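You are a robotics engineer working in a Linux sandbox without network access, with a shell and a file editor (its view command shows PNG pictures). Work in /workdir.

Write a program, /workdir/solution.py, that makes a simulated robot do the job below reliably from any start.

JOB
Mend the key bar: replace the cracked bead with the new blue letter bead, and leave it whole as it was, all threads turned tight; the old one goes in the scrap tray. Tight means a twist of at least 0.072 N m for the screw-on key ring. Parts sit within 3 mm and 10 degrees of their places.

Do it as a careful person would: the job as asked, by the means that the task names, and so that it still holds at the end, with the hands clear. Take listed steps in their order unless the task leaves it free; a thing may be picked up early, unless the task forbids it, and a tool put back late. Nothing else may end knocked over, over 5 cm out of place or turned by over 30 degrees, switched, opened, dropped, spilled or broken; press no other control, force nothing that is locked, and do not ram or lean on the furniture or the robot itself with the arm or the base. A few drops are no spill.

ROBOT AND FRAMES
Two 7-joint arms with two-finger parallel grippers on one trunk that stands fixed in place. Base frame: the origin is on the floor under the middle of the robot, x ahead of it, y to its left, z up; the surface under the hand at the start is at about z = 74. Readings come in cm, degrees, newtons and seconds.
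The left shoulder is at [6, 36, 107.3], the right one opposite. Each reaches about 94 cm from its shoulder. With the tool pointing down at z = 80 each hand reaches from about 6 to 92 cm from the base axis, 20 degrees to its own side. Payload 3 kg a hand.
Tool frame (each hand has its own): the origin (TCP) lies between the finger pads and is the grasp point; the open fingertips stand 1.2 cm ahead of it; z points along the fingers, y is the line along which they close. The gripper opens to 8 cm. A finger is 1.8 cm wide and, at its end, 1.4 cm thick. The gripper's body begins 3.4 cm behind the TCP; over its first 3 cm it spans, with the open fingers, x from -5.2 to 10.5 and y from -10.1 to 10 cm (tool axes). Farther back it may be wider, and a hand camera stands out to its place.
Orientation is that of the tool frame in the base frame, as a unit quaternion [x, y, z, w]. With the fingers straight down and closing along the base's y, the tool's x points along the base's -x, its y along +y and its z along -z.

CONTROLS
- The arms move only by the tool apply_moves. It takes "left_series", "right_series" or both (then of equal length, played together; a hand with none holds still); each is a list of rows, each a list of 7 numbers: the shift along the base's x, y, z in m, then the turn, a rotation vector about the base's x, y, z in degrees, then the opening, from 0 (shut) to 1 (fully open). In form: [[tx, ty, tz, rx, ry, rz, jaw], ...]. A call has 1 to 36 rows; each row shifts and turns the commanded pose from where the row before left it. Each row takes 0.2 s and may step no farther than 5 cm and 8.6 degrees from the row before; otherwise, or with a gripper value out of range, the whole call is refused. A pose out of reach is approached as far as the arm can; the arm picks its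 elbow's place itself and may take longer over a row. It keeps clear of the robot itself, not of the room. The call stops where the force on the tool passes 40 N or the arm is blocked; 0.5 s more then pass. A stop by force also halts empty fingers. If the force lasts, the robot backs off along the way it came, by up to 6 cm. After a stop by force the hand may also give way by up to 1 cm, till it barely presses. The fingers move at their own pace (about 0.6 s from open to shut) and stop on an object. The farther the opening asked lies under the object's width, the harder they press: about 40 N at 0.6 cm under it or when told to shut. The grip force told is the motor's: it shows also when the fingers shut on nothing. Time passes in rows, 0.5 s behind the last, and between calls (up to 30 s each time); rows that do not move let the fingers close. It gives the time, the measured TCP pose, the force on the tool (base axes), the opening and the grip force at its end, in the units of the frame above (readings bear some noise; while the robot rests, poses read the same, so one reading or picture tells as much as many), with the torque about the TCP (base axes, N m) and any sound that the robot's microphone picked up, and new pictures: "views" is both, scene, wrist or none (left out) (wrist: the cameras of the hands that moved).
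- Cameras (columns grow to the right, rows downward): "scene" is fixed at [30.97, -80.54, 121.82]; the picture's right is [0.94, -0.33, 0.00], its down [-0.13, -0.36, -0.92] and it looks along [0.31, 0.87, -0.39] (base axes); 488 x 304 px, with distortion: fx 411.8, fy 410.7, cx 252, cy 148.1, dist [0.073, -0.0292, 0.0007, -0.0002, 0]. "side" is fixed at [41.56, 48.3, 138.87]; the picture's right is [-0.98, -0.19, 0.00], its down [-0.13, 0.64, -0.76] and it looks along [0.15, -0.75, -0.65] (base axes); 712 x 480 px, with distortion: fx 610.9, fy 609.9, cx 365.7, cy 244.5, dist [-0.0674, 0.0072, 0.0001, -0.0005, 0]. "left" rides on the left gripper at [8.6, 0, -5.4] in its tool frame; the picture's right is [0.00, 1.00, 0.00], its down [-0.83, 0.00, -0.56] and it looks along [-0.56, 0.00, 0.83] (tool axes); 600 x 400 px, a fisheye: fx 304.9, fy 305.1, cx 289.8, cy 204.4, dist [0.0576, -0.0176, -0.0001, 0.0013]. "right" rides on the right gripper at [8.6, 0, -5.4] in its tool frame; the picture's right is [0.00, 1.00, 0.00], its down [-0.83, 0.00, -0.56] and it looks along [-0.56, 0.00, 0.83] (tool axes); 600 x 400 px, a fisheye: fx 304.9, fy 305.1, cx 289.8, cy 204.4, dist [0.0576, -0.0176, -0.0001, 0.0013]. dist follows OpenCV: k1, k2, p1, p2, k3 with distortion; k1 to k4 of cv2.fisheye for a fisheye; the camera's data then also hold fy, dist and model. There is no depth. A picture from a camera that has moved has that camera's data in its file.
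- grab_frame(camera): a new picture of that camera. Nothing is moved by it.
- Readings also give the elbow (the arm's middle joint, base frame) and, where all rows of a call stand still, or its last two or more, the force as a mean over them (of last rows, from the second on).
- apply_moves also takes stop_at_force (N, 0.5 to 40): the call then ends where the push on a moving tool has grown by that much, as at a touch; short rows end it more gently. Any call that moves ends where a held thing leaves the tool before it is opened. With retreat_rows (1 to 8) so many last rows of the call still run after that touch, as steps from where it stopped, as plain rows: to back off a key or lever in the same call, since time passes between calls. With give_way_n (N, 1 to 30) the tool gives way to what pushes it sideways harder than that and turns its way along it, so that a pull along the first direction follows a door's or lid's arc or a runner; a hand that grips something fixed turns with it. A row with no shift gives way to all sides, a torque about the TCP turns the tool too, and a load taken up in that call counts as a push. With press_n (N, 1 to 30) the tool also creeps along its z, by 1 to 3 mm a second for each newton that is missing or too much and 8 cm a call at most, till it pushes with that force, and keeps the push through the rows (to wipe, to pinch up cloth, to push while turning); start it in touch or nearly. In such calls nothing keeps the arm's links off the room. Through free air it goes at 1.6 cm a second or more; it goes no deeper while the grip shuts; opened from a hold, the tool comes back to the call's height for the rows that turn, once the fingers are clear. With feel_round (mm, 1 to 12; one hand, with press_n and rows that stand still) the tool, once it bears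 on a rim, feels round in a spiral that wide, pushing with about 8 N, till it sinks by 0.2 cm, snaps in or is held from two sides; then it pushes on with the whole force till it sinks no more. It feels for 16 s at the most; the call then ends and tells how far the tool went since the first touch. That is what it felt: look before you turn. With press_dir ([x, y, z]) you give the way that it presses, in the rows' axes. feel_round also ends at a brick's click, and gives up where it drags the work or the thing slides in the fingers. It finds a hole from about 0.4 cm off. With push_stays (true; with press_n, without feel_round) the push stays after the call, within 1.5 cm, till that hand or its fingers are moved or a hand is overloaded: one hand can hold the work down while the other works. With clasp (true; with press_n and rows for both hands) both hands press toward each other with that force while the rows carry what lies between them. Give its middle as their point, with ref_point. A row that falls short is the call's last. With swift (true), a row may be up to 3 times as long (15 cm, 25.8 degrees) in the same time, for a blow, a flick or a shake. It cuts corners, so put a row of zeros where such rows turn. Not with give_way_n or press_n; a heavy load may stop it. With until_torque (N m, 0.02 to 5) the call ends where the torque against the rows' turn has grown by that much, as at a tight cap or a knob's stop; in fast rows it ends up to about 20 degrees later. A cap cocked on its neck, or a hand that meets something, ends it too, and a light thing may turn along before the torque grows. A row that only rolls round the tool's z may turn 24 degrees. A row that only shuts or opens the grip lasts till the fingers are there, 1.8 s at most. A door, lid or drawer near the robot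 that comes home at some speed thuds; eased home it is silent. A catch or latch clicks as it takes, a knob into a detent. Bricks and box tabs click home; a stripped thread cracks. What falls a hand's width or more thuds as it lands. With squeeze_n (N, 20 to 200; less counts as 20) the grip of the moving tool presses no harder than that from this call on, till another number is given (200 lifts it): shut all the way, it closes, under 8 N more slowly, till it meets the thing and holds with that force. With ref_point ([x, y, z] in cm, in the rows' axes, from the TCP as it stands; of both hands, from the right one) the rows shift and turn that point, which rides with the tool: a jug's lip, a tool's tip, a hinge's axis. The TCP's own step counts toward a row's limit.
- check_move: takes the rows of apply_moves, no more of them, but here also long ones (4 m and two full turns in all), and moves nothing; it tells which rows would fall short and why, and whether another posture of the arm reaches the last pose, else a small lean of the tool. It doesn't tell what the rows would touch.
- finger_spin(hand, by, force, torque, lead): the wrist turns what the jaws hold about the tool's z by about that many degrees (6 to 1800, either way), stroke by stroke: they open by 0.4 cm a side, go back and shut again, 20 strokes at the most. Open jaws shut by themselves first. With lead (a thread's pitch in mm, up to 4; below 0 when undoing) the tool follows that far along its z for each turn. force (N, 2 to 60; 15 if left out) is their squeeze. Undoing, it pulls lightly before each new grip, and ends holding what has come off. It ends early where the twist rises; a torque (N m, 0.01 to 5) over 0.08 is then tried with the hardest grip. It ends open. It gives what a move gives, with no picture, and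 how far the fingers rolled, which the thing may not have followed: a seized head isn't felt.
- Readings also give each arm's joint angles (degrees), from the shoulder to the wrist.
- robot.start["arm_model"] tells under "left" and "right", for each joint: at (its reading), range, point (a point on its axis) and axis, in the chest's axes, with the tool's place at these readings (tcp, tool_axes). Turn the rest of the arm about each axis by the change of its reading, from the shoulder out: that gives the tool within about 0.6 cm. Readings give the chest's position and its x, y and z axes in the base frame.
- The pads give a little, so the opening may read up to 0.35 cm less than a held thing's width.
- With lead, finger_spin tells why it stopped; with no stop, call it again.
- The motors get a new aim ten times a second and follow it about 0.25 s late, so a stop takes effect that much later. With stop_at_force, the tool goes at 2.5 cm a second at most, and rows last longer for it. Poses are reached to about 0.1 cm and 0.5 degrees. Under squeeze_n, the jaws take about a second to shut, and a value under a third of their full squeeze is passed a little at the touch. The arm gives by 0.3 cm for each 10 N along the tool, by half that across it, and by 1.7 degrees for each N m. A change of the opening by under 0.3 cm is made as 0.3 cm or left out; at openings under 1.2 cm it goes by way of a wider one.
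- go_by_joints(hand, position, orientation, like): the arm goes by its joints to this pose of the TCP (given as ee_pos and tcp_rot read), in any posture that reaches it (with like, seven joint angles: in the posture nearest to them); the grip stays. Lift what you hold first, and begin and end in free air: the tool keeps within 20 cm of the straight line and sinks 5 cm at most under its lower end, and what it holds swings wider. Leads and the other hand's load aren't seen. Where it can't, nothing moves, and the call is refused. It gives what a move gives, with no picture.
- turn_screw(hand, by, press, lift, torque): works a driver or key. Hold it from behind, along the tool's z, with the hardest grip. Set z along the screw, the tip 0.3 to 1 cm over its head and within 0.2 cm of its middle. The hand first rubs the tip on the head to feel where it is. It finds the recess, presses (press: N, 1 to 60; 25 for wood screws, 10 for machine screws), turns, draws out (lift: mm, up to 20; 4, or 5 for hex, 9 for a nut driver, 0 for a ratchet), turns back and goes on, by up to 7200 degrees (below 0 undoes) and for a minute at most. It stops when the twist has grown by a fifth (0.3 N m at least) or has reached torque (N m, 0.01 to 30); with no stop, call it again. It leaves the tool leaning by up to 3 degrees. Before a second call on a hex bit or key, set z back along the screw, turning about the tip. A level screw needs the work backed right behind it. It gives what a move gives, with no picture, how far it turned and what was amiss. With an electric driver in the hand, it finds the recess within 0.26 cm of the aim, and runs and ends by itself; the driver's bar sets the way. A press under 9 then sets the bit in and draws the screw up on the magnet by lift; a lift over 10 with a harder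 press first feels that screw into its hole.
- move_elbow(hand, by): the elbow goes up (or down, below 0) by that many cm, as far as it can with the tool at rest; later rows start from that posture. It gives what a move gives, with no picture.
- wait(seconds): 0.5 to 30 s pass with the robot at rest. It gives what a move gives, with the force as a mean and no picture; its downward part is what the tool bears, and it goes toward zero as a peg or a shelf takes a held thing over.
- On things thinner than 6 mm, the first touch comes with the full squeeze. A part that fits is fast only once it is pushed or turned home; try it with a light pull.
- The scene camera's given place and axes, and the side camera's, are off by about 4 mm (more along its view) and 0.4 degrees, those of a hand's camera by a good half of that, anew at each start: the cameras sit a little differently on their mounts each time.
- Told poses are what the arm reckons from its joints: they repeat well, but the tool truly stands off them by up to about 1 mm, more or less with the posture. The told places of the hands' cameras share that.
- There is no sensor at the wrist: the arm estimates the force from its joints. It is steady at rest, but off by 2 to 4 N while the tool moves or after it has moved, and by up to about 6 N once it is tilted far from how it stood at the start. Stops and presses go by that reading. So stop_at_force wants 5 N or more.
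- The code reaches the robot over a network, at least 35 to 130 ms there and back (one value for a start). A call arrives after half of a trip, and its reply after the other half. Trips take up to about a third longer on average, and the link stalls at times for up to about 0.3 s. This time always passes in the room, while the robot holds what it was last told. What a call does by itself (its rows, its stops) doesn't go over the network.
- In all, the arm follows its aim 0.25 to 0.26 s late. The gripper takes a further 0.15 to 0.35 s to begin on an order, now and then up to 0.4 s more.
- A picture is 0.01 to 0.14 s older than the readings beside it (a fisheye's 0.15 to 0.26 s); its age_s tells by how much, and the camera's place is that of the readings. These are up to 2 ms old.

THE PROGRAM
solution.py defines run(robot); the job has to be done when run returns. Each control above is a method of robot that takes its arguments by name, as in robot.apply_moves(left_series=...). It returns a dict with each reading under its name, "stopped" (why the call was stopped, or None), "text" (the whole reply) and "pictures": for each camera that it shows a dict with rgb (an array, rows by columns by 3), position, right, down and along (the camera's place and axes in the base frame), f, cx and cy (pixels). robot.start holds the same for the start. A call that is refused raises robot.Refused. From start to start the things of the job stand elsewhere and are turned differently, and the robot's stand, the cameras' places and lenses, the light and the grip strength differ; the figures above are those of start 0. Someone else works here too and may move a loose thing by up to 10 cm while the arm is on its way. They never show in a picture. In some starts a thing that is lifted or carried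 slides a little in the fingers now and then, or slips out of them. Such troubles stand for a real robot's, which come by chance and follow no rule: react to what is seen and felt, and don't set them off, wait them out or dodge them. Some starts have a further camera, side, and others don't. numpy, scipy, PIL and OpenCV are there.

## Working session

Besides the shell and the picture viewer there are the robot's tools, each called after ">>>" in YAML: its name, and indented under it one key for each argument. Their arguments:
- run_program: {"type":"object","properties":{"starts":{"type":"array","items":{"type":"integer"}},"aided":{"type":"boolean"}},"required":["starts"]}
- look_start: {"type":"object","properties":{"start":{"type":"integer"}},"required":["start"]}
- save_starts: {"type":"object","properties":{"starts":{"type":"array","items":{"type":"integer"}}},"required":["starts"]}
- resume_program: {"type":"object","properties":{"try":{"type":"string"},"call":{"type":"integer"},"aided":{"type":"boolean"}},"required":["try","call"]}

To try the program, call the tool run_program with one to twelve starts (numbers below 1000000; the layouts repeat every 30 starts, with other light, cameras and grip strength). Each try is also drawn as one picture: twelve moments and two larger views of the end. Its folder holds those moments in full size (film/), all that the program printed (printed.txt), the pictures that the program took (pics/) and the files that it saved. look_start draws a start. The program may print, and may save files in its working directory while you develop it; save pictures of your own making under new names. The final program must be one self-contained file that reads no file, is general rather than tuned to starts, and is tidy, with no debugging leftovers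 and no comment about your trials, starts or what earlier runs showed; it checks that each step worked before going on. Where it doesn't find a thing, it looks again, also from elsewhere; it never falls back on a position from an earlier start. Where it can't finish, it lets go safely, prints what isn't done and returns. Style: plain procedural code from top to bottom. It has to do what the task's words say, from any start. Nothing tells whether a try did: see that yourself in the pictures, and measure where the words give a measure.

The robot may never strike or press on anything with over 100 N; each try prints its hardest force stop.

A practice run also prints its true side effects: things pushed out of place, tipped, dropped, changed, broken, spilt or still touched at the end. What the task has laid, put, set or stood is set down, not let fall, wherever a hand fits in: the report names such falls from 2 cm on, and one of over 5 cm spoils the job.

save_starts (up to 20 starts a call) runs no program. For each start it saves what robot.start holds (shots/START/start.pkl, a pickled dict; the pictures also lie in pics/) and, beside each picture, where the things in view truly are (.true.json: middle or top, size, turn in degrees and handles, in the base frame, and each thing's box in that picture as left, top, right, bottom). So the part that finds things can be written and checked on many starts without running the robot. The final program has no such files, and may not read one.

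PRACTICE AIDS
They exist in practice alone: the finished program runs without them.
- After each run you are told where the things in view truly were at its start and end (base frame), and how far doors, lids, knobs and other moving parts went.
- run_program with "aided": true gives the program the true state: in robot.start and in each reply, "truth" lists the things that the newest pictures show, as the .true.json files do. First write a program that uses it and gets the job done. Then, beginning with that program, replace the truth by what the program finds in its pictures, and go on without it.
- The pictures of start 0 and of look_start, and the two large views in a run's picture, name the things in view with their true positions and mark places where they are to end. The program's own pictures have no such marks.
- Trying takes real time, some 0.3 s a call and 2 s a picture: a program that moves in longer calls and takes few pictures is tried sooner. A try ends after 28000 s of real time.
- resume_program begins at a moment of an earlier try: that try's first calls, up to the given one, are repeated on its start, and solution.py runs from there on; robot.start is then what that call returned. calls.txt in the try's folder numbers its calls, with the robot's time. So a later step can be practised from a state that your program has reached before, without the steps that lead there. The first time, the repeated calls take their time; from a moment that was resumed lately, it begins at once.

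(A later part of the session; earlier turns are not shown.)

```bash
cd /workdir; cat dev/c_see.py dev/d_plan.py
```

```text
# ---------------------------------------------------------------- seeing

def distortion(pic, angle):
    return 1 + sum(k * angle ** (2 * n + 2) for n, k in enumerate(pic['dist']))


def axes(pic):
    return np.array([pic['right'], pic['down'], pic['along']])


def project(pic, points):
    seen = (np.asarray(points, float) - pic['position']) @ axes(pic).T
    radius = np.hypot(seen[..., 0], seen[..., 1]) + 1e-9
    angle = np.arctan2(radius, seen[..., 2])
    scale = angle * distortion(pic, angle) / radius
    return seen[..., :2] * scale[..., None] * (pic['f'], pic['fy']) + (pic['cx'], pic['cy'])


def at_height(pic, pixel, z):
    """The point at height z that this pixel shows."""
    flat = (np.asarray(pixel) - (pic['cx'], pic['cy'])) / (pic['f'], pic['fy'])
    angle = radius = np.linalg.norm(flat) + 1e-9
    for _ in range(6):
        angle = radius / distortion(pic, angle)
    ray = np.array([*(flat * math.sin(angle) / radius), math.cos(angle)]) @ axes(pic)
    return pic['position'] + ray * (z - pic['position'][2]) / min(ray[2], -0.05)


def sample(pic, points, image=None):
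    pixels = project(pic, points).astype(np.float32)
    return cv2.remap(pic['image'] if image is None else image, pixels[..., 0], pixels[..., 1], cv2.INTER_LINEAR)


def snapshot():
    time.sleep(0.3)
    return state['robot'].grab_frame(camera=state['hand'])['pictures'][state['hand']]


def develop(pic):
    gain, offset = state['lens'][state['hand']]
    return {**pic, 'position': pic['position'] + offset @ axes(pic),
            'image': cv2.GaussianBlur((pic['rgb'] * gain).astype(np.float32), (0, 0), 0.6)}


def look():
    return develop(snapshot())


def calibrate(pics):
    """White balance from the table's colour, and the camera's true place from the finger pads."""
    pixels = np.vstack([cv2.blur(pic['rgb'], (5, 5))[10:270:4, 100:500:4].reshape(-1, 3) for pic in pics]) + 1.0
    tint, middle = pixels[:, [0, 2]] / pixels[:, 1:2], np.array([1.03, 1.15])
    for radius in (0.12, 0.08, 0.05, 0.03, 0.03):
        table = (np.linalg.norm(tint - middle, axis=1) < radius) & (pixels[:, 1] > 50)
        middle = np.median(tint[table], axis=0)
    gain = 1 / (np.array([middle[0], 1, middle[1]]) * np.median(pixels[table, 1]))
    pic = pics[-1]
    pads = tcp() + Rotation.from_quat(reading('tcp_rot')).apply([PAD * (1, -1, 1), PAD])
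    brightest = cv2.GaussianBlur(np.max([(p['rgb'] * gain).mean(axis=2) for p in pics], axis=0), (0, 0), 0.8)
    seen = []
    for column, row in project(pic, pads).astype(int):
        window = brightest[row - 45:row + 60, column - 45:column + 45]
        dark = window < 0.6 * np.percentile(window, 8) + 0.4 * np.percentile(window, 65)
        dark = cv2.morphologyEx(dark.astype(np.uint8), cv2.MORPH_OPEN, np.ones((5, 5), np.uint8))
        _, _, sizes, centres = cv2.connectedComponentsWithStats(dark)
        seen.append(centres[1 + np.argmax(sizes[1:, 4])] + (column - 45, row - 45))
    offset = least_squares(lambda o: (project({**pic, 'position': pic['position'] + o @ axes(pic)}, pads) - seen).ravel(),
                           np.zeros(3)).x
    state['lens'][state['hand']] = gain, offset
    note('lens', 1 / gain, offset)  #DEV


def survey(places=SURVEY):
    """Pictures of the whole work place from high up."""
    pics = []
    rise()
    for xy in sorted([places, places[::-1]], key=lambda way: apart(way[0], aim()))[0]:
        go(xy=xy, z=HIGH, yaw=0, lean=0, step=4.0)
        pics.append(snapshot())
    if state['hand'] not in state['lens']:
        calibrate(pics)
    return [develop(pic) for pic in pics]


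def hsv(image):
    return cv2.split(cv2.cvtColor(np.maximum(image, 1e-3).astype(np.float32), cv2.COLOR_RGB2HSV))


def coloured(image, kind):
    wanted, spread, least = COLOUR[kind]
    hue, saturation, _ = hsv(image + 0.1)
    off = ((hue - wanted + 180) % 360 - 180) / spread
    return (saturation * (1 - off ** 2) > least).astype(np.uint8)


def without_rim(pic):
    """The picture with long strips of the ring's colour painted grey: the bead board's wooden rim has that colour."""
    hue, saturation, value = hsv(pic['image'] + 0.1)
    wooden = ((hue > 30) & (hue < 49) & (saturation > 0.22)).astype(np.float32)
    half, rim = int(3.5 * pic['f'] / (pic['position'][2] - TABLE + 5)), np.zeros_like(wooden)
    for end in (half * circle(90, 1)[:45]).round().astype(int):
        line = cv2.line(np.zeros((2 * half + 1,) * 2, np.float32), half - end, half + end, 1)
        rim += cv2.filter2D((cv2.filter2D(wooden, -1, line / line.sum()) > 0.9).astype(np.float32), -1, line)
    rim = cv2.dilate(rim, np.ones((3, 3), np.uint8)) > 0.5
    return {**pic, 'image': np.where(rim[..., None], 0.8 * value[..., None], pic['image'])}


def shape_at(kind, pose):
    c, s = heading(pose[3])
    return SHAPE[kind] @ np.array([[c, s, 0], [-s, c, 0], [0, 0, 1]]) + pose[:3]


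def outline(pic, kind, pose, margin):
    """How far the part's colour reaches in each direction, within a margin (cm) round its expected picture."""
    pixels = project(pic, shape_at(kind, pose))
    shown = ((pixels > 6) & (pixels < np.array(pic['rgb'].shape[1::-1]) - 7)).all(axis=1)
    shown = shown[(pixels @ COMPASS.T).argmax(axis=0)]
    if kind == 'star' and abs(pose[2] - SEAT['star']) < 1:
        kind, shown = 'star over red', shown & (COMPASS[:, 1] > -0.75)
    if shown.mean() < 0.45:
        return None
    margin = 1.5 + margin * pic['f'] / np.linalg.norm(pose[:3] - pic['position'])
    low = np.maximum(pixels.min(axis=0) - margin, 0).astype(int)
    high = (pixels.max(axis=0) + margin).astype(int) + 1
    crop = cv2.resize(pic['image'][low[1]:high[1], low[0]:high[0]], None, fx=3, fy=3, interpolation=cv2.INTER_CUBIC)
    hull = cv2.convexHull(((pixels - low) * 3 + 1).astype(np.int32))
    inside = cv2.fillConvexPoly(np.zeros(crop.shape[:2], np.uint8), hull, 1)
    near = cv2.polylines(inside.copy(), [hull], True, 1, int(6 * margin))
    mask = cv2.morphologyEx(coloured(crop, kind) & near, cv2.MORPH_OPEN, np.ones((4, 4), np.uint8))
    _, labels = cv2.connectedComponents(cv2.dilate(mask, np.ones((9, 9), np.uint8)))
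    covered = np.bincount(labels[(mask & inside) > 0], minlength=labels.max() + 1)
    if covered.sum() < 0.12 * inside.sum():
        return None
    points = (np.argwhere((covered > 0.15 * covered.max())[labels] & (mask > 0))[:, ::-1] - 1) / 3 + low
    return np.where(shown, (points @ COMPASS.T).max(axis=0) + 0.5, np.nan)


def fit(pics, kind, guess, margins):
    """Fits a part's pose to its outlines. Gives the misfit in pixels, endless if the part isn't there, and the pose."""
    pose, yaws = np.array(guess, float), np.arange(4) * PERIOD[kind] / 4
    for margin in margins:
        outlines = [outline(pic, kind, pose, margin) for pic in pics]
        if any(seen is None for seen in outlines):
            return math.inf, pose

        def misfit(trial):
            expected = [(project(pic, shape_at(kind, trial)) @ COMPASS.T).max(axis=0) for pic in pics]
            return np.nan_to_num(np.ravel(expected) - np.ravel(outlines))

        best = min((least_squares(misfit, pose + (0, 0, 0, yaw), loss='soft_l1', f_scale=0.7, x_scale=(0.1, 0.1, 0.1, 5))
                    for yaw in yaws), key=lambda result: result.cost)
        pose, yaws = best.x, [0]
    pose[3] = nearest(pose[3], PERIOD[kind], guess[3])
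    note('fit', kind, pose, round(np.percentile(np.abs(best.fun), 75), 1), part=kind, pose=pose)  #DEV
    return np.percentile(np.abs(best.fun), 75), pose


def sightings(pics, kind, z):
    """Places at height z where several pictures agree on a spot of the part's colour, the best seen first."""
    spots = []
    for index, pic in enumerate(pics):
        mask = cv2.morphologyEx(coloured(pic['image'], kind), cv2.MORPH_CLOSE, np.ones((5, 5), np.uint8))
        _, _, sizes, centres = cv2.connectedComponentsWithStats(mask)
        for size, centre in zip(sizes[1:, 4], centres[1:]):
            point = at_height(pic, centre, z)
            area = size * (np.linalg.norm(point - pic['position']) / pic['f']) ** 2
            if size >= 6 and 0.25 < area < 9 and apart(point, pic['position']) < 60:
                spots.append((index, point[:2]))
    groups = [{index: other for index, other in spots if apart(other, point) < 1.3} for _, point in spots]
    places = []
    for group in sorted(groups, key=len, reverse=True):
        place = np.mean(list(group.values()), axis=0)
        if len(group) >= min(2, len(pics)) and all(apart(place, other) > 2 for other in places):
            places.append(place)
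    return places


def faces(pose):
    return [UP, *(np.array([*heading(pose[3] + turn), 0]) for turn in (0, 90, 180, 270))]


def lettering(pics, pose, normal, top):
    """The white on one face of a cube, drawn with this direction as its top, and how squarely that face is seen."""
    middle = pose[:3] + 0.55 * UP + (0.68, 0.68, 0.85) * normal
    squareness = [(pic['position'] - middle) @ normal / np.linalg.norm(pic['position'] - middle) for pic in pics]
    steps = np.linspace(-0.8, 0.8, 33)
    image = sample(pics[np.argmax(squareness)], middle + steps[:, None, None] * top + steps[:, None] * np.cross(top, normal))
    return image.min(axis=2) / np.median(image.max(axis=2)), max(squareness)


def learn_letter(pics, pose):
    image, _ = max((lettering(pics, pose, normal, UP) for normal in faces(pose)[1:]), key=lambda face: face[1])
    return image[5:-5, 5:-5]


def top_of_cube(pics, kind, pose):
    """The direction in which the tops of a cube's letters point. The blue letter reads the same upside down."""
    def likeness(top):
        seen = [lettering(pics, pose, normal, top) for normal in faces(pose) if abs(normal @ top) < 0.5]
        return sum((cv2.matchTemplate(image, state['letter'][kind], cv2.TM_CCOEFF_NORMED).max() - 0.65) * squareness
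                   for image, squareness in seen if squareness > 0.3)

    note('letters', kind, np.round([likeness(top) for top in faces(pose) + [-UP]], 2))  #DEV
    return max(faces(pose) + [-UP] * (kind == 'red'), key=likeness)


def plan_view(pics, middle, half, cell, z, test):
    """For a square of cells at height z: the share of the pictures showing a cell in which it passes the test."""
    steps = np.arange(-half, half + cell / 2, cell)
    xs, ys = np.meshgrid(middle[0] + steps, middle[1] + steps, indexing='ij')
    points = np.dstack([xs, ys, np.full_like(xs, z)])
    passed, shown = np.zeros(xs.shape), np.zeros(xs.shape)
    for pic in pics:
        column, row = np.moveaxis(project(pic, points), -1, 0)
        in_view = (column > 5) & (column < 580) & (row > 3) & (row < 280)
        passed += in_view & test(*hsv(sample(pic, points, cv2.GaussianBlur(pic['image'], (0, 0), 1.0))))
        shown += in_view
    return passed / np.maximum(shown, 1), points[..., :2]


def is_table(hue, saturation, value):
    return (value > 0.3) & ((saturation < 0.055) | ((saturation < 0.25) & (hue > 215) & (hue < 330)))


def is_board(hue, saturation, value):
    return (value > 0.3) & (hue > 35) & (hue < 74) & (saturation > 0.1) & (saturation < 0.6)


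def is_paper(hue, saturation, value):
    return (value > 0.7) & (hue > 40) & (hue < 95) & (saturation > 0.07) & (saturation < 0.3)


def is_grey(hue, saturation, value):
    return (value > 0.15) & (hue > 74) & (hue < 135) & (saturation > 0.04) & (saturation < 0.25)


def find_card(pics):
    """The foot of the card behind the bar, as a point and the direction that leads behind it."""
    share, cells = plan_view(pics, state['rod'] + (14, 0), 24, 0.5, TABLE, is_paper)
    paper = (share > 0.6) & (cells[..., 0] > state['rod'][0] + 7)
    paper = cv2.morphologyEx(paper.astype(np.uint8), cv2.MORPH_OPEN, np.ones((2, 2), np.uint8))
    count, labels, sizes, _ = cv2.connectedComponentsWithStats(cv2.dilate(paper, np.ones((2, 2), np.uint8)))
    if count < 2 or sizes[1:, 4].max() < 600:
        return state['rod'] + (60, 0), heading(0)
    points = cells[labels == 1 + np.argmax(sizes[1:, 4])]
    fronts = {yaw: np.percentile(points @ heading(yaw), 0.5) for yaw in range(-30, 31, 2)}
    yaw = max(fronts, key=lambda y: np.sum(points @ heading(y) < fronts[y] + 1.5))
    return fronts[yaw] * heading(yaw), heading(yaw)


def find_tray(pics, middle, half):
    """The pose of the grey rectangle that has the tray's size, or None."""
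    share, cells = plan_view(pics, middle, half, 0.25, TRAY_RIM, is_grey)
    offsets = block(np.arange(-8, 8.1, 0.25), np.arange(-8, 8.1, 0.25), [0])[:, 1::-1]
    best_score, best = 0.55, None
    for yaw in range(0, 180, 5):
        outside = beyond(offsets, np.zeros(2), yaw, TRAY_HALF)
        inside, around = outside < -0.1, (outside > 0.1) & (outside < 1.1)
        score = cv2.filter2D(share, -1, (inside / inside.sum() - around / around.sum()).reshape(65, 65),
                             borderType=cv2.BORDER_CONSTANT)
        if score.max() > best_score:
            best_score, best = score.max(), np.array([*cells.reshape(-1, 2)[score.argmax()], TRAY_FLOOR, yaw])
    note('tray', best, round(best_score, 2))  #DEV
    return best


def look_round(xy, z, yaw):
    """Two pictures from over a place, a quarter turn apart; the second is taken at the yaw given."""
    first = yaw + (90 if yaw < middle_yaw(xy) else -90)
    if apart(xy, aim()) > 1.5 or aim()[2] < z - 0.05 or abs(aim()[4]) > 2:
        travel(xy, z, first)
    go(yaw=first, lean=0)
    go(xy=xy, z=z)
    pics = [look()]
    go(yaw=yaw)
    return pics + [look()]


def side_view(pic, across, heights, ahead=0.0):
    """The picture of an upright sheet through the rod that faces the camera."""
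    side = pic['right'][:2] / np.linalg.norm(pic['right'][:2])
    foot = state['rod'] + ahead * (pic['position'][:2] - state['rod']) / apart(pic['position'], state['rod'])
    return sample(pic, np.array([[[*(foot + offset * side), z] for offset in across] for z in heights])), side


def centre_on(pics, low, high, width):
    """Corrects the rod's place by the brass of this width that shows between two heights. Tells whether it did."""
    across, sides, offsets = np.arange(-1.2, 1.201, 0.02), [], []
    for pic in pics:
        image, side = side_view(pic, across, np.linspace(low, high, 24))
        brass = [across[row > 0] for row in coloured(image, 'ring')]
        middles = [(row[0] + row[-1]) / 2 for row in brass if len(row) and abs(row[-1] - row[0] - width) < 0.18]
        note('side', len(middles), np.round(np.percentile(middles or [9], [10, 50, 90]), 3), np.median([np.ptp(r) for r in brass if len(r)] or [0]).round(2))  #DEV
        if len(middles) < 6:
            return False
        sides.append(side)
        offsets.append(np.median(middles))
    state['rod'] = state['rod'] + np.linalg.solve(sides, offsets)
    note('rod', state['rod'], rod=1)  #DEV
    return True


def star_under(pics, ring):
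    """The yaw of the star bead, from those of its tips that show beside the ring's cap."""
    angles, pink, spots = [], [], circle(120, 1.05)
    for pic in pics:
        clear = np.abs(spots @ pic['right'][:2]) > 0.85
        image = sample(pic, np.pad(spots[clear], ((0, 0), (0, 1)))[None] + ring[:3] - 0.55 * UP)[0]
        angles += (3 * np.flatnonzero(clear)).tolist()
        pink += ((image[:, 0] - image[:, 1]) / image.sum(axis=1)).tolist()
    return max(range(54, 126), key=lambda yaw: np.corrcoef(pink, np.cos(5 * np.radians(np.array(angles) + 90 - yaw)))[0, 1])


def jaw_middle():
    """How far the middle between the gripping fingers stands from the TCP along the tool's y."""
    pic, turn = look(), Rotation.from_quat(reading('tcp_rot'))
    finger = block(np.linspace(-0.8, 0.8, 9), reading('finger_gap') / 2 + np.arange(0.1, 1.6, 0.04), [0.2])

    def likeness(shift):
        both = [sample(pic, (tcp() + turn.apply(finger * (1, sign, 1) + (0, shift, 0)))[None]) for sign in (1, -1)]
        return np.corrcoef([np.sqrt(image.mean(axis=2)[0]) for image in both])[0, 1]

    note('jaw', round(max(np.arange(-0.2, 0.201, 0.01), key=likeness), 2))  #DEV
    return max(np.arange(-0.2, 0.201, 0.01), key=likeness)


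# ---------------------------------------------------------------- choosing poses and places

def fixtures(places):
    """The height of the tray and of the bar's stand over these places, 0 elsewhere."""
    outside = beyond(places, state['tray'], state['tray'][3], TRAY_HALF)
    heights = np.where(outside < -0.5, TRAY_FLOOR, np.where(outside < 0.3, TRAY_RIM, 0))
    for half, top in STAND:
        heights = np.where(beyond(places, state['rod'], state['home']['ring'], half) < 0, top, heights)
    return heights


def ground_plan(pics, middle, part):
    """Heights of what lies round a place, as (corner, cells), leaving out the part that is being handled."""
    table, cells = plan_view(pics, middle, 24, 0.25, TABLE, is_table)
    board, _ = plan_view(pics, middle, 24, 0.25, BOARD, is_board)
    heights = np.where(table > 0.3, TABLE, np.where(board > 0.3, BOARD, TABLE + 2.7)).astype(np.float32)
    heights = cv2.morphologyEx(heights, cv2.MORPH_CLOSE, np.ones((4, 4), np.uint8))
    if part != state['held']:
        heights[np.linalg.norm(cells - middle[:2], axis=-1) < OPEN[part] / 2 + 0.1] = middle[2]
    heights = np.where(fixtures(cells) > 0, fixtures(cells), heights)
    for kind, pose in state['loose'].items():
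        if kind != part:
            heights[np.linalg.norm(cells - pose[:2], axis=-1) < 1.2] = pose[2] + SHAPE[kind][:, 2].max() + 0.2
    return cells[0, 0], np.maximum(cv2.dilate(heights, np.ones((3, 3), np.uint8)), tall_things(cells, 0))


def overlap(ground, pose, gap):
    """How much of the hand would be in the things round it at this pose; endless if that is the bar or the card.

    A wall that the shutting jaws would catch along with the part counts far more."""
    (corner, heights), body = ground, body_points(pose) - 0.4 * UP
    if (body[:, 2] < tall_things(body, 0.5)).any():
        return math.inf
    points = np.vstack([finger_points(pose, gap), body])
    rows, columns = np.clip(np.round((points[:, :2] - corner) / 0.25).astype(int), 0, len(heights) - 1).T
    between = pose[:3] + attitude(*pose[3:]).apply(block([0], np.linspace(-gap, gap, 20) / 2, [1.0]))
    return np.clip(heights[rows, columns] - points[:, 2], 0, 1).sum() + 20 * np.clip(fixtures(between) - between[:, 2], 0, 1).sum()


def choose(ground, options, limit, tried=()):
    """Of options (reluctance, pose, gap, ...), the best one that the arm reaches, if its cost stays under the limit.

    Poses like those that were tried before cost more."""
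    rated = [(reluctance + 2 * overlap(ground, *option[:2])
              + 3 * sum(apart(option[0], old) < 1 and apart(option[0][3:], old[3:]) < 15 for old in tried), option)
             for reluctance, *option in options if within_reach(option[0])]
    for cost, option in sorted(rated, key=lambda pair: pair[0])[:20]:
        if cost < limit and arm_agrees(option[0]):
            note('choice', len(rated), round(cost, 1), *option, round(overlap(ground, *option[:2]), 1))  #DEV
            return option
    note('nochoice', len(rated), limit, round(min([r[0] for r in rated] or [999]), 1))  #DEV
    return None


def yaws_like(yaw, period):
    return [nearest(yaw, period, 0) + turn for turn in np.arange(-360, 361, period)]


def pose_for(point, yaw, lean, hold):
    """The hand's pose that has this point at the place hold of the tool frame."""
    return np.array([*(point - attitude(yaw, lean).apply(hold)), yaw, lean])


def square_hold(kind):
    return np.array([0, STAR_OFF_CENTRE * (kind == 'star'), 0.75])


def grips(shape, pose, leans=(0,), skews=(0,), shifts=(0,)):
    """Ways to take a part, as options whose last item is where in the tool frame the part is then held."""
    options, point = [], pose[:3] + (GRIP_HEIGHT[shape] - 0.75) * UP
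    for lean, skew, shift in itertools.product(leans, skews, shifts):
        cos, sin = heading(lean)
        hold = square_hold(shape) + (shift, 0, 0.45 - (0.45 - 0.9 * abs(sin) - shift * sin) / cos)
        for yaw in yaws_like(pose[3] + skew, min(PERIOD[shape], 180)):
            reluctance = abs(lean) / 20 + abs(skew) / 20 + abs(shift) + 3 * max(0, hold[2] - 1.1) + abs(yaw - pose[3]) / 200
            options += [(reluctance + less, pose_for(point, yaw, lean, hold), OPEN[shape] - less, hold) for less in (0, 0.6)]
    return options


def free_spots():
    """Places on the bare table with room for the hand all round, the handiest first; the table's front is shunned."""
    share, cells = plan_view(state['views'], state['rod'], 22, 0.5, TABLE, is_table)
    free = (share > 0.4) & (fixtures(cells) == 0)
    room = 0.5 * cv2.distanceTransform(np.pad(free, 1).astype(np.uint8), cv2.DIST_L2, 5)[1:-1, 1:-1]
    for kind, pose in state['loose'].items():
        if kind != state['held']:
            room = np.minimum(room, np.linalg.norm(cells - pose[:2], axis=-1) - 1.4)
    distance = np.linalg.norm(cells - state['rod'], axis=-1)
    usable = (distance > 11) & (distance < 22) & (before_card(cells) > 13) & (room > 2.5)
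    for hand in ('right', state['hand']):
        usable &= np.linalg.norm(cells - state['shoulder'][hand][:2], axis=-1) < 76
    if not usable.any():
        raise RuntimeError('there is no free place on the table')
    wanted = 13.2 if holds(state['held']) else 15.5
    trouble = (np.maximum(distance - wanted, 5 * (wanted - distance)) - 8 * np.minimum(room, 4.5)
               + 2 * np.maximum(state['rod'][0] - 7 - cells[..., 0], 0))
    return cells[usable][np.argsort(trouble[usable])]
```

```bash
cd /workdir; cat dev/e_parts.py dev/f_job.py dev/wrap.py
```

```text
# ---------------------------------------------------------------- loose parts

def over(xy):
    """The place nearest to xy over which the upright hand can turn freely."""
    place = np.array(xy[:2], float)
    for _ in range(60):
        if within_reach((*place, OVER_RING, 0, 0)) and before_card(place) > 8:
            break
        place -= heading(bearing(place))
    return place


def viewing_yaw(xy, change=0):
    """A yaw for looking round over this place; next to the bar, one that keeps the bar out of the way."""
    middle, yaw = middle_yaw(xy), max(0, easy_yaw(), key=lambda end: abs(end - aim()[3]))
    if apart(xy, state['rod']) < 7.5:
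        yaw = nearest(yaw_of(state['rod'] - xy[:2]), 360, middle)
        yaw += math.copysign(45, yaw - middle)
    return np.clip(yaw + change, middle - 130, middle + 130)


def cleared(pics, kind):
    return [without_rim(pic) for pic in pics] if kind == 'ring' else pics


def candidates(pics, kind, near):
    """Sightings of a loose part that aren't something else, the nearest first."""
    others = state['others'] + [pose for other, pose in state['loose'].items() if other != kind and 'ring' not in (kind, other)]
    places = [place for place in sightings(pics, kind, TABLE + 1.3)
              if before_card(place) > -0.5 and apart(place, state['rod']) < 48
              and all(apart(place, other) > 1.2 for other in others)]
    return sorted(places, key=lambda place: apart(place, near))[:3]


def recognise(pics, kind, guess):
    """Notes the pose of a loose part seen near the guess. Gives its shape and the direction of its top, or None."""
    shapes, margins = (('ring', 'toppled'), (2.0, 0.8, 0.25)) if kind == 'ring' else ((kind,), (0.9, 0.25))
    misfit, pose, shape = min(((*fit(pics, shape, guess, margins), shape) for shape in shapes), key=lambda found: found[0])
    if misfit > 4.5 or not TABLE - 1 < pose[2] < TABLE + 3.5:
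        return None
    top = top_of_cube(pics, kind, pose) if kind in ('new', 'red') else faces(pose)[shape == 'toppled']
    felt = np.mean([is_board(*hsv(sample(pic, prism(pose[:2] + circle(24, 1.9), BOARD, BOARD)[None]))) for pic in pics])
    floor = max(BOARD if 2 * felt - 1 + (pose[2] - TABLE - 0.4) / 0.45 > 0 else TABLE, fixtures(pose))
    if apart(pose, state['rod']) > 6 and floor != TRAY_RIM or abs(pose[2] - floor) < 0.5:
        pose[2] = floor
    state['loose'][kind] = np.array([*pose[:2], max(pose[2], TABLE), pose[3]])
    return shape, top


def locate(kind):
    """Looks for a loose part where it was last, then all over. Gives the pictures that show it, its shape and its top."""
    places = [state['loose'][kind][:2]]
    for change in (0, 0, 45, -45):
        for place in places:
            pics = look_round(over(place), OVER_RING, viewing_yaw(place, change))
            clear = cleared(pics, kind)
            for spot in candidates(clear, kind, place):
                found = recognise(clear, kind, (*spot, TABLE + 0.4, state['loose'][kind][3]))
                if found:
                    return pics, *found
        state['views'] = survey([(x - abs(change) / 5, y + change / 3) for x, y in SURVEY])
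        places = candidates(cleared(state['views'], kind), kind, state['loose'][kind]) or [state['loose'][kind][:2]]
    raise RuntimeError(f'the {NAME[kind]} is not to be found')


def look_closely(kind, shape, yaw):
    """Recognises a part anew from as low as the hand may turn."""
    pose = state['loose'][kind]
    z = max(pose[2] + SHAPE[shape][:, 2].max() + 4.2, *(lowest((*pose[:2], 0, any_yaw, 0)) for any_yaw in range(0, 360, 15)))
    go(gap=OPEN[shape])
    return recognise(cleared(look_round(pose[:2], z, yaw), kind), kind, pose)


def take(kind, pose, gap):
    """Comes down to this pose and shuts the jaws. Tells whether they have something."""
    go(gap=gap)
    if travel(pose[:2], LOW, *pose[3:]) and lower(pose[2] + 2.0):
        settle(pose[:2])
        if lower(pose[2], step=0.3) or tcp()[2] < pose[2] + 0.45:
            go(gap=0)
            note('gripped', kind, reading('finger_gap'), reading('grip_force'), round(tcp()[2] - pose[2], 2), held=kind)  #DEV
            state['held'] = kind
    return carries(kind)


def set_down(kind, pose, gap, drag=0.0):
    """Takes the held part to this pose, lowers it till it stands and lets go. Tells whether that worked.

    A part that still leans is dragged upright on its foot."""
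    if travel(pose[:2], LOW, *pose[3:]) and lower(pose[2] + 1.0):
        lower(pose[2] - 0.15, step=0.1)
    note('setting', kind, round(tcp()[2] - pose[2], 2), reading('wrist_force'), held=kind)  #DEV
    if not carries(kind) or tcp()[2] > pose[2] + (1.2 if holds(kind) else 3.0):
        rise()
        return False
    if drag:
        go(xy=aim()[:2] + drag * heading(pose[3]), z=tcp()[2] - 0.3, step=0.15)
        note('dragged', drag, reading('wrist_force'), held=kind)  #DEV
    go(z=tcp()[2])
    go(gap=gap)
    if not abs(pose[4]) < 30: note('released', kind, held=kind)  #DEV
    let_lie(kind)
    return True


def park(kind, height=None, lean=0.0, turn=0.0, drag=0.0):
    """Puts the held part on a free spot, the TCP at this height over the table. Tells whether it got there.

    Failing that, the part is left on whatever lies under the hand."""
    z = TABLE + (height or GRIP_HEIGHT[kind])
    for attempt in range(4):
        if not carries(kind):
            return False
        spots, wanted = free_spots()[15 * attempt::30][:10], aim()[3] + turn
        options = [(rank / 2 + abs(yaw - nearest(wanted, 360, yaw)) / 60, np.array([*spot, z, yaw, lean]), reading('finger_gap') + 1.5)
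                   for rank, spot in enumerate(spots) for yaw in yaws_like(wanted, 30)]
        choice = choose(ground_plan(state['views'], state['rod'], kind), options, 40) if options else None
        if choice and set_down(kind, *choice, drag):
            return True
    if carries(kind):
        lower(z, step=0.3)
        go(gap=reading('finger_gap') + 1.5)
        let_lie(kind)
    return False


def stand_up(kind, shape, top, ground, tried):
    """Tips a part that lies the wrong way up over onto a free spot. Tells whether there was room to try."""
    options = [(*option, last) for first, last, shift in TIPPING[shape]
               for option in grips(shape, state['loose'][kind], (first,), shifts=(shift,))
               if np.sign(first - last) * heading(option[1][3]) @ top[:2] - top[2] > 0.9]
    choice = choose(ground, options, 7, tried)
    if choice is None:
        return False
    pose, gap, hold, last = choice
    tried.append(pose)
    if take(kind, pose, gap):
        height = pose_for(UP * (HOOP_MIDDLE + 0.1 if kind == 'ring' else 0.9), 0, last, hold)[2]
        across_hoop = kind == 'ring' and reading('finger_gap') > 2
        park(kind, height, last, drag=math.copysign(0.85, last) * across_hoop)
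    return True


def bring_out(kind, shape, top, ground, tried):
    """Moves a part from an awkward place to a free spot, its top toward the robot if it lies on its side."""
    part, skews = state['loose'][kind], {'toppled': (25, 50), 'star': (12, 24), 'ring': (15, 30, 60, 90)}.get(shape, (10, 20, 30))
    options = grips(shape, part, (-28, -20, -10, 0, 10, 17, 23, 29, 35, 41, 47), (0, *skews, *np.negative(skews)), (-0.5, 0, 0.5))
    left_may_be_better = 'left' not in state['lens'] and part[1] > -15 and apart(part, state['rod']) > 8
    choice = choose(ground, options, 12 if left_may_be_better else 60, tried)
    if choice is None:
        use('left' if state['hand'] == 'right' else 'right')
        return
    pose, gap, _ = choice
    tried.append(pose)
    if take(kind, pose, gap):
        park(kind, pose[2] - part[2], pose[4], 0 if top[2] else 180 - yaw_of(top))
        use('right')


def fetch(kind):
    """Takes a loose part so that it stands upright and centred between the jaws."""
    tried = []
    for _ in range(20):
        pics, shape, top = locate(kind)
        part, plain = state['loose'][kind], None
        ground = ground_plan(pics, part, kind)
        if state['hand'] == 'right' and apart(over(part), part) < 0.5:
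            if shape == kind and apart(part, state['rod']) > 7.5:
                plain = choose(ground, grips(kind, part), 2.5)
            found = look_closely(kind, shape, plain[0][3] if plain else viewing_yaw(part))
            if found is None:
                continue
            shape, top = found
            if top[2] < 1 and stand_up(kind, shape, top, ground, tried):
                continue
        if plain is None or top[2] < 1:
            bring_out(kind, shape, top, ground, tried)
            continue
        pose = min((option[1] for option in grips(kind, state['loose'][kind])), key=lambda pose: abs(pose[3] - aim()[3]))
        if take(kind, pose, plain[1]) and holds(kind):
            return
        state['held'] = None
        go(gap=plain[1])
    raise RuntimeError(f'the {NAME[kind]} could not be picked up')


def look_for_tray():
    """Makes sure where the tray is: looks where it was last, then all over."""
    travel(over(state['tray']), LOW + 4, 0)
    tray = find_tray([look()], state['tray'], 12)
    for shift in (0, 14, -14):
        if tray is not None and (shift or apart(tray, state['tray']) < 2):
            break
        state['views'] = survey([(x, y + shift) for x, y in SURVEY])
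        tray = find_tray(state['views'], state['rod'] + (0, 3 + shift), 30)
    if tray is None:
        raise RuntimeError('the scrap tray is not to be found')
    state['tray'] = tray


def lay_in_tray():
    """Lays the held cracked bead in the tray. Tells whether it wasn't lost."""
    for _ in range(3):
        look_for_tray()
        if not carries('cracked'):
            return False
        tray, options = state['tray'], []
        for a, b, lean in itertools.product((0, -1, 1, -2, 2, -3, 3), (0, -1, 1, -2, 2), (0, -10, 10, -18, 20, 28, 36)):
            point = (*(tray[:2] + a * heading(tray[3]) + b * heading(tray[3] + 90)), TRAY_FLOOR + 0.7 * np.abs(heading(lean)).sum())
            options += [(math.hypot(a, b) / 2 + abs(lean) / 12 + abs(yaw - aim()[3]) / 200,
                         pose_for(point, yaw, lean, square_hold('cracked')), 2.3) for yaw in yaws_like(tray[3], 30)]
        choice = choose(ground_plan(state['views'], tray, 'cracked'), options, 60)
        if choice is None:
            raise RuntimeError('the scrap tray is out of reach')
        if set_down('cracked', *choice):
            return True
    return park('cracked')


def see_to_scrap():
    """Makes sure that the cracked bead lies in the tray."""
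    for _ in range(5):
        tray = find_tray(locate('cracked')[0], state['tray'], 12)
        tray = state['tray'] if tray is None else tray
        if beyond(state['loose']['cracked'], tray, tray[3], TRAY_HALF) < -0.4:
            return
        fetch('cracked')
        lay_in_tray()
    raise RuntimeError('the cracked bead is not in the tray')


# ---------------------------------------------------------------- the bar

def find_things():
    """Finds the bar, the card behind it, the tray and the new bead, before anything is taken apart."""
    views = []
    for shift in (0, 14, -14):
        views += survey([(x, y + shift) for x, y in SURVEY])
        stars = sightings(views, 'star over red', SEAT['star'] + 0.4)
        rods = [ring for ring in sightings(views, 'ring', SEAT['ring'] + 1.3) if any(apart(ring, star) < 2.2 for star in stars)]
        if not rods:
            continue
        state.update(rod=rods[0], views=views)
        state['card'] = find_card(views)
        state['tray'] = find_tray(views, state['rod'] + (0, 3), 32)
        beads = [bead for bead in sightings(views, 'new', TABLE + 1.1) if before_card(bead) > -0.5 and apart(bead, rods[0]) < 48]
        note('things', rods, state['card'], beads, everything=1)  #DEV
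        if beads and state['tray'] is not None:
            state['loose']['new'] = np.array([*beads[0], TABLE, 90])
            state['others'] = [place for kind in ('ring', 'star', 'red') for place in sightings(views, kind, TABLE + 1.3)
                               if apart(place, beads[0]) > 2 and apart(place, rods[0]) > 6]
            return
    raise RuntimeError('the bar, the tray or the new bead is not to be seen')


def on_bar(kind):
    """The pose of this part if it is the top one on the bar, else None. Notes how it looked at first."""
    go(gap=OPEN[kind])
    pics = look_round(state['rod'], OVER_RING if kind == 'ring' else OVER_ROD, 90)
    guess = (*state['rod'], SEAT[kind], state['home'].get(kind, 90))
    misfit, pose = fit(pics, kind, guess, (0.9, 0.4, 0.2) if kind == 'ring' else (0.4, 0.15))
    if misfit > 4.5 or abs(pose[2] - SEAT[kind]) > 0.7:
        return None
    if kind == 'ring':
        state['rod'], state['star yaw'] = pose[:2], star_under(pics, pose)
        state['home'].setdefault('stack', state['star yaw'])
        note('star yaw', state['star yaw'])  #DEV
        centre_on(pics, pose[2] + 0.3, pose[2] + 0.9, 1.45)
    else:
        centre_on(pics, SEAT[kind] + 1.7, ROD_TOP - 0.1, 0.32)
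    if kind not in state['home']:
        state['home'][kind] = pose[3]
        if kind in CUBES:
            state['letter']['red' if kind == 'red' else 'new'] = learn_letter(pics, pose)
    return pose


def grip_on_bar(kind, yaw, z):
    """Comes down round the top part on the bar and shuts the jaws. Tells whether they hold it; if not they open."""
    xy = state['rod'] - square_hold(kind)[1] * heading(yaw + 90)
    go(xy=xy, yaw=yaw, gap=OPEN[kind])
    settle(xy)
    if lower(z):
        go(gap=0)
    note('gripped', kind, reading('finger_gap'), reading('grip_force'), tcp(), held=kind)  #DEV
    if not holds(kind):
        go(gap=OPEN[kind])
    return holds(kind)


def regrip_cap(z):
    """Shuts the jaws on the ring's cap, with the pads along the hoop; looks anew if need be. Tells whether they hold it."""
    go(gap=0)
    for _ in range(3):
        if holds('ring'):
            break
        ring = on_bar('ring')
        if ring is not None:
            grip_on_bar('ring', ring[3], z)
    return holds('ring')


def bar_follows():
    """Lifts the gripped ring a little, in two steps, and tells whether the beads rose with it. If so, sets the bar back."""
    across, heights, start = np.arange(-0.55, 0.56, 0.05), np.arange(SEAT['new'] - 2.5, SEAT['red'] + 0.2, 0.05), aim()[2]
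    before = side_view(look(), across, heights, 0.7)[0]
    for lift in (0.6, 1.2):
        go(z=start + lift, step=0.2)
        if not holds('ring'):
            return False
        pic = look()
        risen = min(np.arange(-0.1, lift + 0.3, 0.05), key=lambda up: np.abs(side_view(pic, across, heights + up, 0.7)[0] - before).mean())
        note('lift test', round(risen, 2), lift, reading('finger_gap'), held='ring')  #DEV
        if risen > 0.33:
            lower(start, step=0.2)
            return True
    return False


def unscrew_ring():
    """Undoes the gripped ring by half turns till it lifts off the bar or is lost."""
    for _ in range(20):
        state['undone'] = min(state['undone'] + (180 - aim()[3]) / 360 * PITCH, THREAD_START - SEAT['ring'])
        go(yaw=180)
        if state['undone'] > 0.7 * (THREAD_START - SEAT['ring']) and not bar_follows():
            note('off after', _ * 180)  #DEV
            return
        go(gap=OPEN['ring'])
        go(z=SEAT['ring'] + GRIP_HEIGHT['ring'] + state['undone'])
        go(yaw=0)
        if not regrip_cap(aim()[2]):
            return
    raise RuntimeError('the key ring does not come off')


def take_off(kind):
    """Takes the top part off the bar and puts it down: the cracked bead in the tray, any other on the table."""
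    for _ in range(6):
        pose = on_bar(kind)
        if pose is None and kind in state['loose']:
            locate(kind)
            return
        if pose is None or not grip_on_bar(kind, pose[3], SEAT[kind] + GRIP_HEIGHT[kind] + state['undone'] * (kind == 'ring')):
            continue
        state['loose'][kind] = np.array([*state['rod'], TABLE, 90])
        if kind == 'ring':
            unscrew_ring()
        if holds(kind):
            state['held'] = kind
            go(z=OVER_ROD, step=0.7)
            if lay_in_tray() if kind == 'cracked' else park(kind):
                return
    raise RuntimeError(f'the {NAME[kind]} could not be taken off the bar')


def aims_at_rod(kind, yaw):
    """Brings the held part over the rod, again and again a little aside; yields the part's offset in the jaws."""
    travel(state['rod'], LOW, yaw)
    aside, z = square_hold(kind)[1] + jaw_middle(), ROD_TOP + GRIP_HEIGHT[kind] + 1.0
    for along, across in SEARCH:
        if not carries(kind) or not holds(kind):
            return
        target = state['rod'] + along * heading(yaw) + (across - aside) * heading(yaw + 90)
        go(z=max(aim()[2], z))
        go(xy=target, z=z, yaw=yaw)
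        settle(target)
        note('aim', kind, along, across, tcp(), held=kind)  #DEV
        yield aside


def straighten(kind):
    """Tells whether the bead sits on the bar, and turns it back if it is twisted."""
    for attempt in range(3):
        pose = on_bar(kind)
        if pose is None:
            return False
        if abs(pose[3] - state['home'][kind]) < 4.5 and pose[2] < SEAT[kind] + 0.35:
            break
        if attempt < 2 and grip_on_bar(kind, pose[3], pose[2] + GRIP_HEIGHT[kind]):
            go(z=aim()[2] + 0.2)
            go(yaw=state['home'][kind])
            lower(SEAT[kind] + GRIP_HEIGHT[kind], step=0.15)
    return True


def thread_bead(kind):
    """Puts a bead on the rod, down on the one below and turned as it was."""
    entry, seat = ROD_TOP + GRIP_HEIGHT[kind], SEAT[kind] + GRIP_HEIGHT[kind]
    for _ in range(6):
        fetch(kind)
        for _ in aims_at_rod(kind, state['home'][kind]):
            lower(entry - 0.6, step=0.15)
            note('entry', round(tcp()[2] - entry, 2), reading('wrist_force'), held=kind)  #DEV
            if tcp()[2] < entry - 0.45 and carries(kind):
                if lower(seat + 0.7):
                    lower(seat, step=0.15)
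                note('seat', round(tcp()[2] - seat, 2), reading('wrist_force'), held=kind)  #DEV
                let_lie(kind)
                break
        if carries(kind):
            park(kind)
        elif apart(state['loose'][kind], state['rod']) < 5 and straighten(kind):
            del state['loose'][kind]
            return
    raise RuntimeError(f'the {NAME[kind]} could not be threaded')


def start_thread():
    """Sets the held ring on the rod and turns it with a light push. Tells whether the thread has caught."""
    first = nearest(state['home']['ring'] + TIGHTENING_TURN, 180, 110)
    last = max(first - 180, bearing(state['rod']) - 95)
    for aside in aims_at_rod('ring', first):
        lower(THREAD_START + GRIP_HEIGHT['ring'] - 0.3, step=0.1)
        note('entry', round(tcp()[2] - ROD_TOP - GRIP_HEIGHT['ring'], 2), reading('wrist_force'), held='ring')  #DEV
        go(z=tcp()[2] - 0.15)
        go(xy=aim()[:2] + aside * (heading(first + 90) - heading(last + 90)), z=aim()[2] - PITCH / 2, yaw=last)
        note('turned', round(tcp()[2] - ROD_TOP - GRIP_HEIGHT['ring'], 2), reading('wrist_force'), held='ring')  #DEV
        go(z=tcp()[2])
        if not holds('ring') or bar_follows() or not holds('ring'):
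            state['held'] = None
            return True
    return False


def tighten_ring():
    """Screws the ring down by half turns till the twist has twice in a row reached its measure. Tells whether it did."""
    hand, firm, z = state['hand'], 0, SEAT['ring'] + GRIP_HEIGHT['ring'] + 0.1
    for _ in range(30):
        if aim()[3] < 25:
            go(gap=OPEN['ring'])
            go(xy=state['rod'], z=z, lean=0)
            go(yaw=aim()[3] + 180)
        if not regrip_cap(z):
            return False
        reply = state['robot'].finger_spin(hand=hand, by=max(min(aim()[3], 180), 6), force=30, torque=TIGHT, lead=10 * PITCH)
        state['readings'].update(reply)
        take_aim_from_readings()
        state['gap'][hand] = reading('finger_gap')
        note('spin', aim(), reply['stopped'], reply['text'].split('\n')[-3:], held='ring')  #DEV
        firm = firm + 1 if 'twist' in (reply['stopped'] or '') else 0
        if firm == 2:
            ring = on_bar('ring')
            return ring is not None and ring[2] < SEAT['ring'] + 0.3
    return False


def screw_ring_on():
    for _ in range(5):
        fetch('ring')
        if start_thread() and tighten_ring():
            del state['loose']['ring']
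            return
        if not park('ring'):
            take_off('ring')
    raise RuntimeError('the key ring does not turn tight')


def pinch(kind, z, yaws, lift):
    """Grips the beads at height z from the side, at the first of these yaws, and turns them to each of the others.

    The grip also squares the cubes. Tells whether they lay flat on the pads."""
    def beside(yaw, up=0.0, back=0.0):
        return pose_for(np.array([*(state['rod'] - back * heading(yaw)), z + up]), yaw, -60, square_hold(kind) - 0.35 * UP)

    for turns in (np.array(yaws), np.array(yaws) - PERIOD[kind]):
        outside = beside(turns[0], 0, 4)
        if all(within_reach(pose) and arm_agrees(pose) for pose in (beside(min(turns)), beside(max(turns)), outside)):
            go(xy=outside[:2], yaw=outside[3], lean=outside[4], gap=4.5)
            if lower(outside[2], step=1.0) and not follow([beside(turns[0])], 1.0):
                go(gap=0)
                for yaw in turns:
                    follow([beside(yaw, lift)], 0.2)
                go(z=outside[2], step=0.2)
                yaws_now('step')  #DEV
            square = holds(kind)
            note('pinch', kind, *turns[[0, -1]], reading('finger_gap'))  #DEV
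            go(gap=4.5)
            go(xy=beside(aim()[3], 0, 4)[:2], step=1.0)
            rise()
            return square
    return False


def square_up():
    """The beads spin freely, and the ring may have jolted them: turns them back in line. Tells whether they are.

    The cubes take the bar along within its play, so they are turned to both its ends and then to the middle.
    The star takes all the others part of the way along, so it is turned too far."""
    middle, start = state['home']['stack'], -SOCKET_PLAY
    for tries_left in (3, 2, 1, 0):
        square = pinch('red', SEAT['red'], middle + np.array([start, -SOCKET_PLAY, SOCKET_PLAY, 0]), 0)
        if on_bar('ring') is None:
            return False
        twist = nearest(state['star yaw'] - middle, PERIOD['star'], 0)
        if abs(twist) < 6 or not tries_left:
            return square and abs(twist) < 9
        start = -math.copysign(2.5 * SOCKET_PLAY, twist)
        pinch('star', SEAT['star'] + 0.4, middle + np.array([twist, 0.8 * start]), 0.3)


# ---------------------------------------------------------------- the job

def begin(robot):
    start = robot.start
    state.update(robot=robot, readings=dict(start), aim={}, turn={}, gap={}, lens={}, shoulder={}, roll_range={},
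                 loose={}, home={}, letter={}, held=None, undone=0.0)
    for hand in ('right', 'left'):
        arm = start['arm_model'][hand]
        state['hand'], state['gap'][hand] = hand, 8.0
        state['shoulder'][hand] = np.add(arm['point'][1], start['chest position'])
        state['roll_range'][hand] = arm['range'][6]
        take_aim_from_readings()


def mend(todo):
    """Does the steps in order and strikes each off the list when it is done."""
    rest()
    state['hand'] = 'right'
    find_things()
    for kind in ('ring', 'star', 'red', 'cracked'):
        take_off(kind)
    todo.pop(0)
    see_to_scrap()
    todo.pop(0)
    beads = ('new', 'red', 'star')
    state['home'].update(dict.fromkeys(beads, np.median([state['home'][kind] for kind in ('cracked', 'red', 'star')])))
    centre_on(look_round(state['rod'], OVER_ROD, 90), SEAT['new'] + 2.0, ROD_TOP - 0.1, 0.32)
    for kind in beads:
        thread_bead(kind)
        todo.pop(0)
    screw_ring_on()
    todo.pop(0)
    if square_up():
        todo.pop(0)


def let_go():
    """Puts down whatever is held and takes the hand away."""
    if state['held']:
        park(state['held'])
    go(gap=max(state['gap'][state['hand']], OPEN['ring']))
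    rest()


def run(robot):
    todo = ['take the cracked bead off', 'lay it in the scrap tray', 'thread the new bead', 'put the red bead back',
            'put the star bead back', 'screw the key ring on tight', 'turn the beads in line']
    begin(robot)
    try:
        mend(todo)
    except (RuntimeError, robot.Refused) as trouble:
        print(f'Stopped: {trouble}.')
    try:
        let_go()
    except (RuntimeError, robot.Refused) as trouble:
        print(f'The hand is not clear: {trouble}.')
    print('Not done: ' + '; '.join(todo) + '.' if todo else 'The key bar is mended.')


# ---- dev logging
np.set_printoptions(precision=2, suppress=True, linewidth=250)
LOG = open('log.txt', 'w'); DEV = {'n': 0, 'truth': [], 'clock': 0, 'pic': 0}
TN = {'ring': 'screw-on key ring', 'toppled': 'screw-on key ring', 'star': 'star bead', 'red': 'letter bead', 'new': 'letter bead', 'cracked': 'cracked bead'}
def _tr(name, near):
    c = [t for t in DEV['truth'] if t['name'] == name and 'centre' in t]
    return min(c, key=lambda t: np.linalg.norm(np.array(t['centre']) - near)) if c else None
def note(*a, part=None, pose=None, held=None, rod=None, everything=None):
    o = ' '.join(str(x) for x in a).replace('array', '').replace('np.float64', '')
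    if part:
        t = _tr(TN[part], pose[:3] + (0, 0, .7))
        if t: o += f"  ERR {pose - (*t['centre'][:2], t['foot_top_z'][0], nearest(t['yaw'] + 180 * (part == 'star'), PERIOD[part], pose[3]))} tilt{t['tilt']}"
    if rod:
        t = _tr('bead bar', np.zeros(3))
        if t: o += f"  ERR {state['rod'] - t['centre'][:2]} yaw{t['yaw']} tilt{t['tilt']}"
    if held and DEV.get('aided'):
        state['robot'].grab_frame(camera=state['hand'])
        t = _tr(TN[held], tcp() - (0, 0, .7)); b = _tr('bead bar', np.zeros(3))
        if t: o += f"  HELD {np.array([*t['centre'][:2], t['foot_top_z'][0]]) - tcp()} yaw{t['yaw']} tilt{t['tilt']}"
        st = _tr('star bead', tcp())
        if st and held == 'ring' and apart(st['centre'], tcp()) < 3: o += f" STAR{st['yaw']} RED{_tr('letter bead', tcp())['yaw']}"
        if b and apart(b['centre'], tcp()) < 3: o += f" BAR z{b['foot_top_z'][0]} yaw{b['yaw']} tilt{b['tilt']}"
    print(f"{DEV['clock']:.0f} #{DEV['n']} {o}", file=LOG, flush=True)
class Wrap:
    def __init__(s, r): s.r = r; s.start = r.start; s.Refused = r.Refused; DEV['aided'] = 'truth' in r.start
    def __getattr__(s, name):
        def f(**k):
            try: r = getattr(s.r, name)(**k)
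            except s.r.Refused as e:
                note('REFUSED', name, e, str(k)[:300]); raise
            DEV['n'] += 1; DEV['clock'] = r.get('clock', DEV['clock'])
            if name == 'grab_frame': DEV['truth'] = r.get('truth', [])
            h = [l for l in r['text'].split('\n') if 'heard' in l]
            if name == 'apply_moves' and (r['stopped'] or h): note('STOP', (r['stopped'] or '')[:70], h or '', r[state['hand'] + '_ee_pos'], r[state['hand'] + '_wrist_force'])
            if name == 'apply_moves' and SHORT in r['text']: note('SHORT', [l for l in r['text'].split('\n') if SHORT in l][0][50:200], r[state['hand'] + '_ee_pos'], aim())
            return r
        return f
def restore(robot, rod, loose, home=None, hand='right'):
    import pickle
    old = pickle.load(open('/workdir/shots/0/start.pkl', 'rb')) if 'arm_model' not in robot.start else robot.start
    robot.start = {**{k: old[k] for k in ('arm_model',)}, **robot.start}
    begin(robot); state['hand'] = hand; state['undone'] = .35; state['others'] = []
    state['letter'] = pickle.load(open('/workdir/dev/letters.pkl', 'rb'))
    state['rod'] = np.array(rod, float); state['card'] = state['rod'] + (60, 0), heading(0)
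    for h in ('left', 'right'): state['gap'][h] = state['readings'][h + '_finger_gap']
    if state['gap'][hand] < 3: go(gap=3.7)
    go(z=max(OVER_RING, aim()[2])); go(gap=8)
    state['views'] = survey(); state['card'] = find_card(state['views']); state['tray'] = find_tray(state['views'], state['rod'] + (0, 3), 32)
    state['loose'] = {k: np.array([*v, TABLE, 90.]) for k, v in loose.items()}
    state['home'] = home or dict(ring=90, star=94, red=93, cracked=93, new=93)
def yaws_now(tag):
    if not DEV['aided']: return
    r = state['robot'].grab_frame(camera=state['hand'])
    T = sorted([t for t in r['truth'] if 'centre' in t and apart(t['centre'], state['rod']) < 1.5], key=lambda t: t['foot_top_z'][0])
    note(tag, [(t['name'][:2], int(t['yaw'])) for t in T], 'barz', T[0]['foot_top_z'][0] if T else None, reading('finger_gap'), reading('wrist_force'))
def let_fall(kind, xy, z, yaw, lean):
    travel(xy, max(z, LOW), yaw, lean); lower(z); go(gap=5); state['held'] = None
    state['loose'][kind] = np.array([*tcp()[:2], TABLE, 0]); rise(); go(lean=0); note('=== FELL', kind, held=kind)
def shot(tag):
    from PIL import Image
    Image.fromarray(state['robot'].grab_frame(camera='scene')['pictures']['scene']['rgb']).save(f'{tag}.png')
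_run = run
def run(robot):
    try: (DEVRUN if 'DEVRUN' in globals() else _run)(Wrap(robot))
    except Exception:
        import traceback; note(traceback.format_exc()); print(traceback.format_exc()[-600:])
    if DEV['aided']:
        for c in ('right', 'scene'):
            r = robot.grab_frame(camera=c)
            note(c, [(t['name'][:6], t['yaw'], t['tilt'], t['foot_top_z'][0]) for t in r['truth'] if 'centre' in t and 'rod' in state and apart(t['centre'], state['rod']) < 1.5])
    note('END')
```

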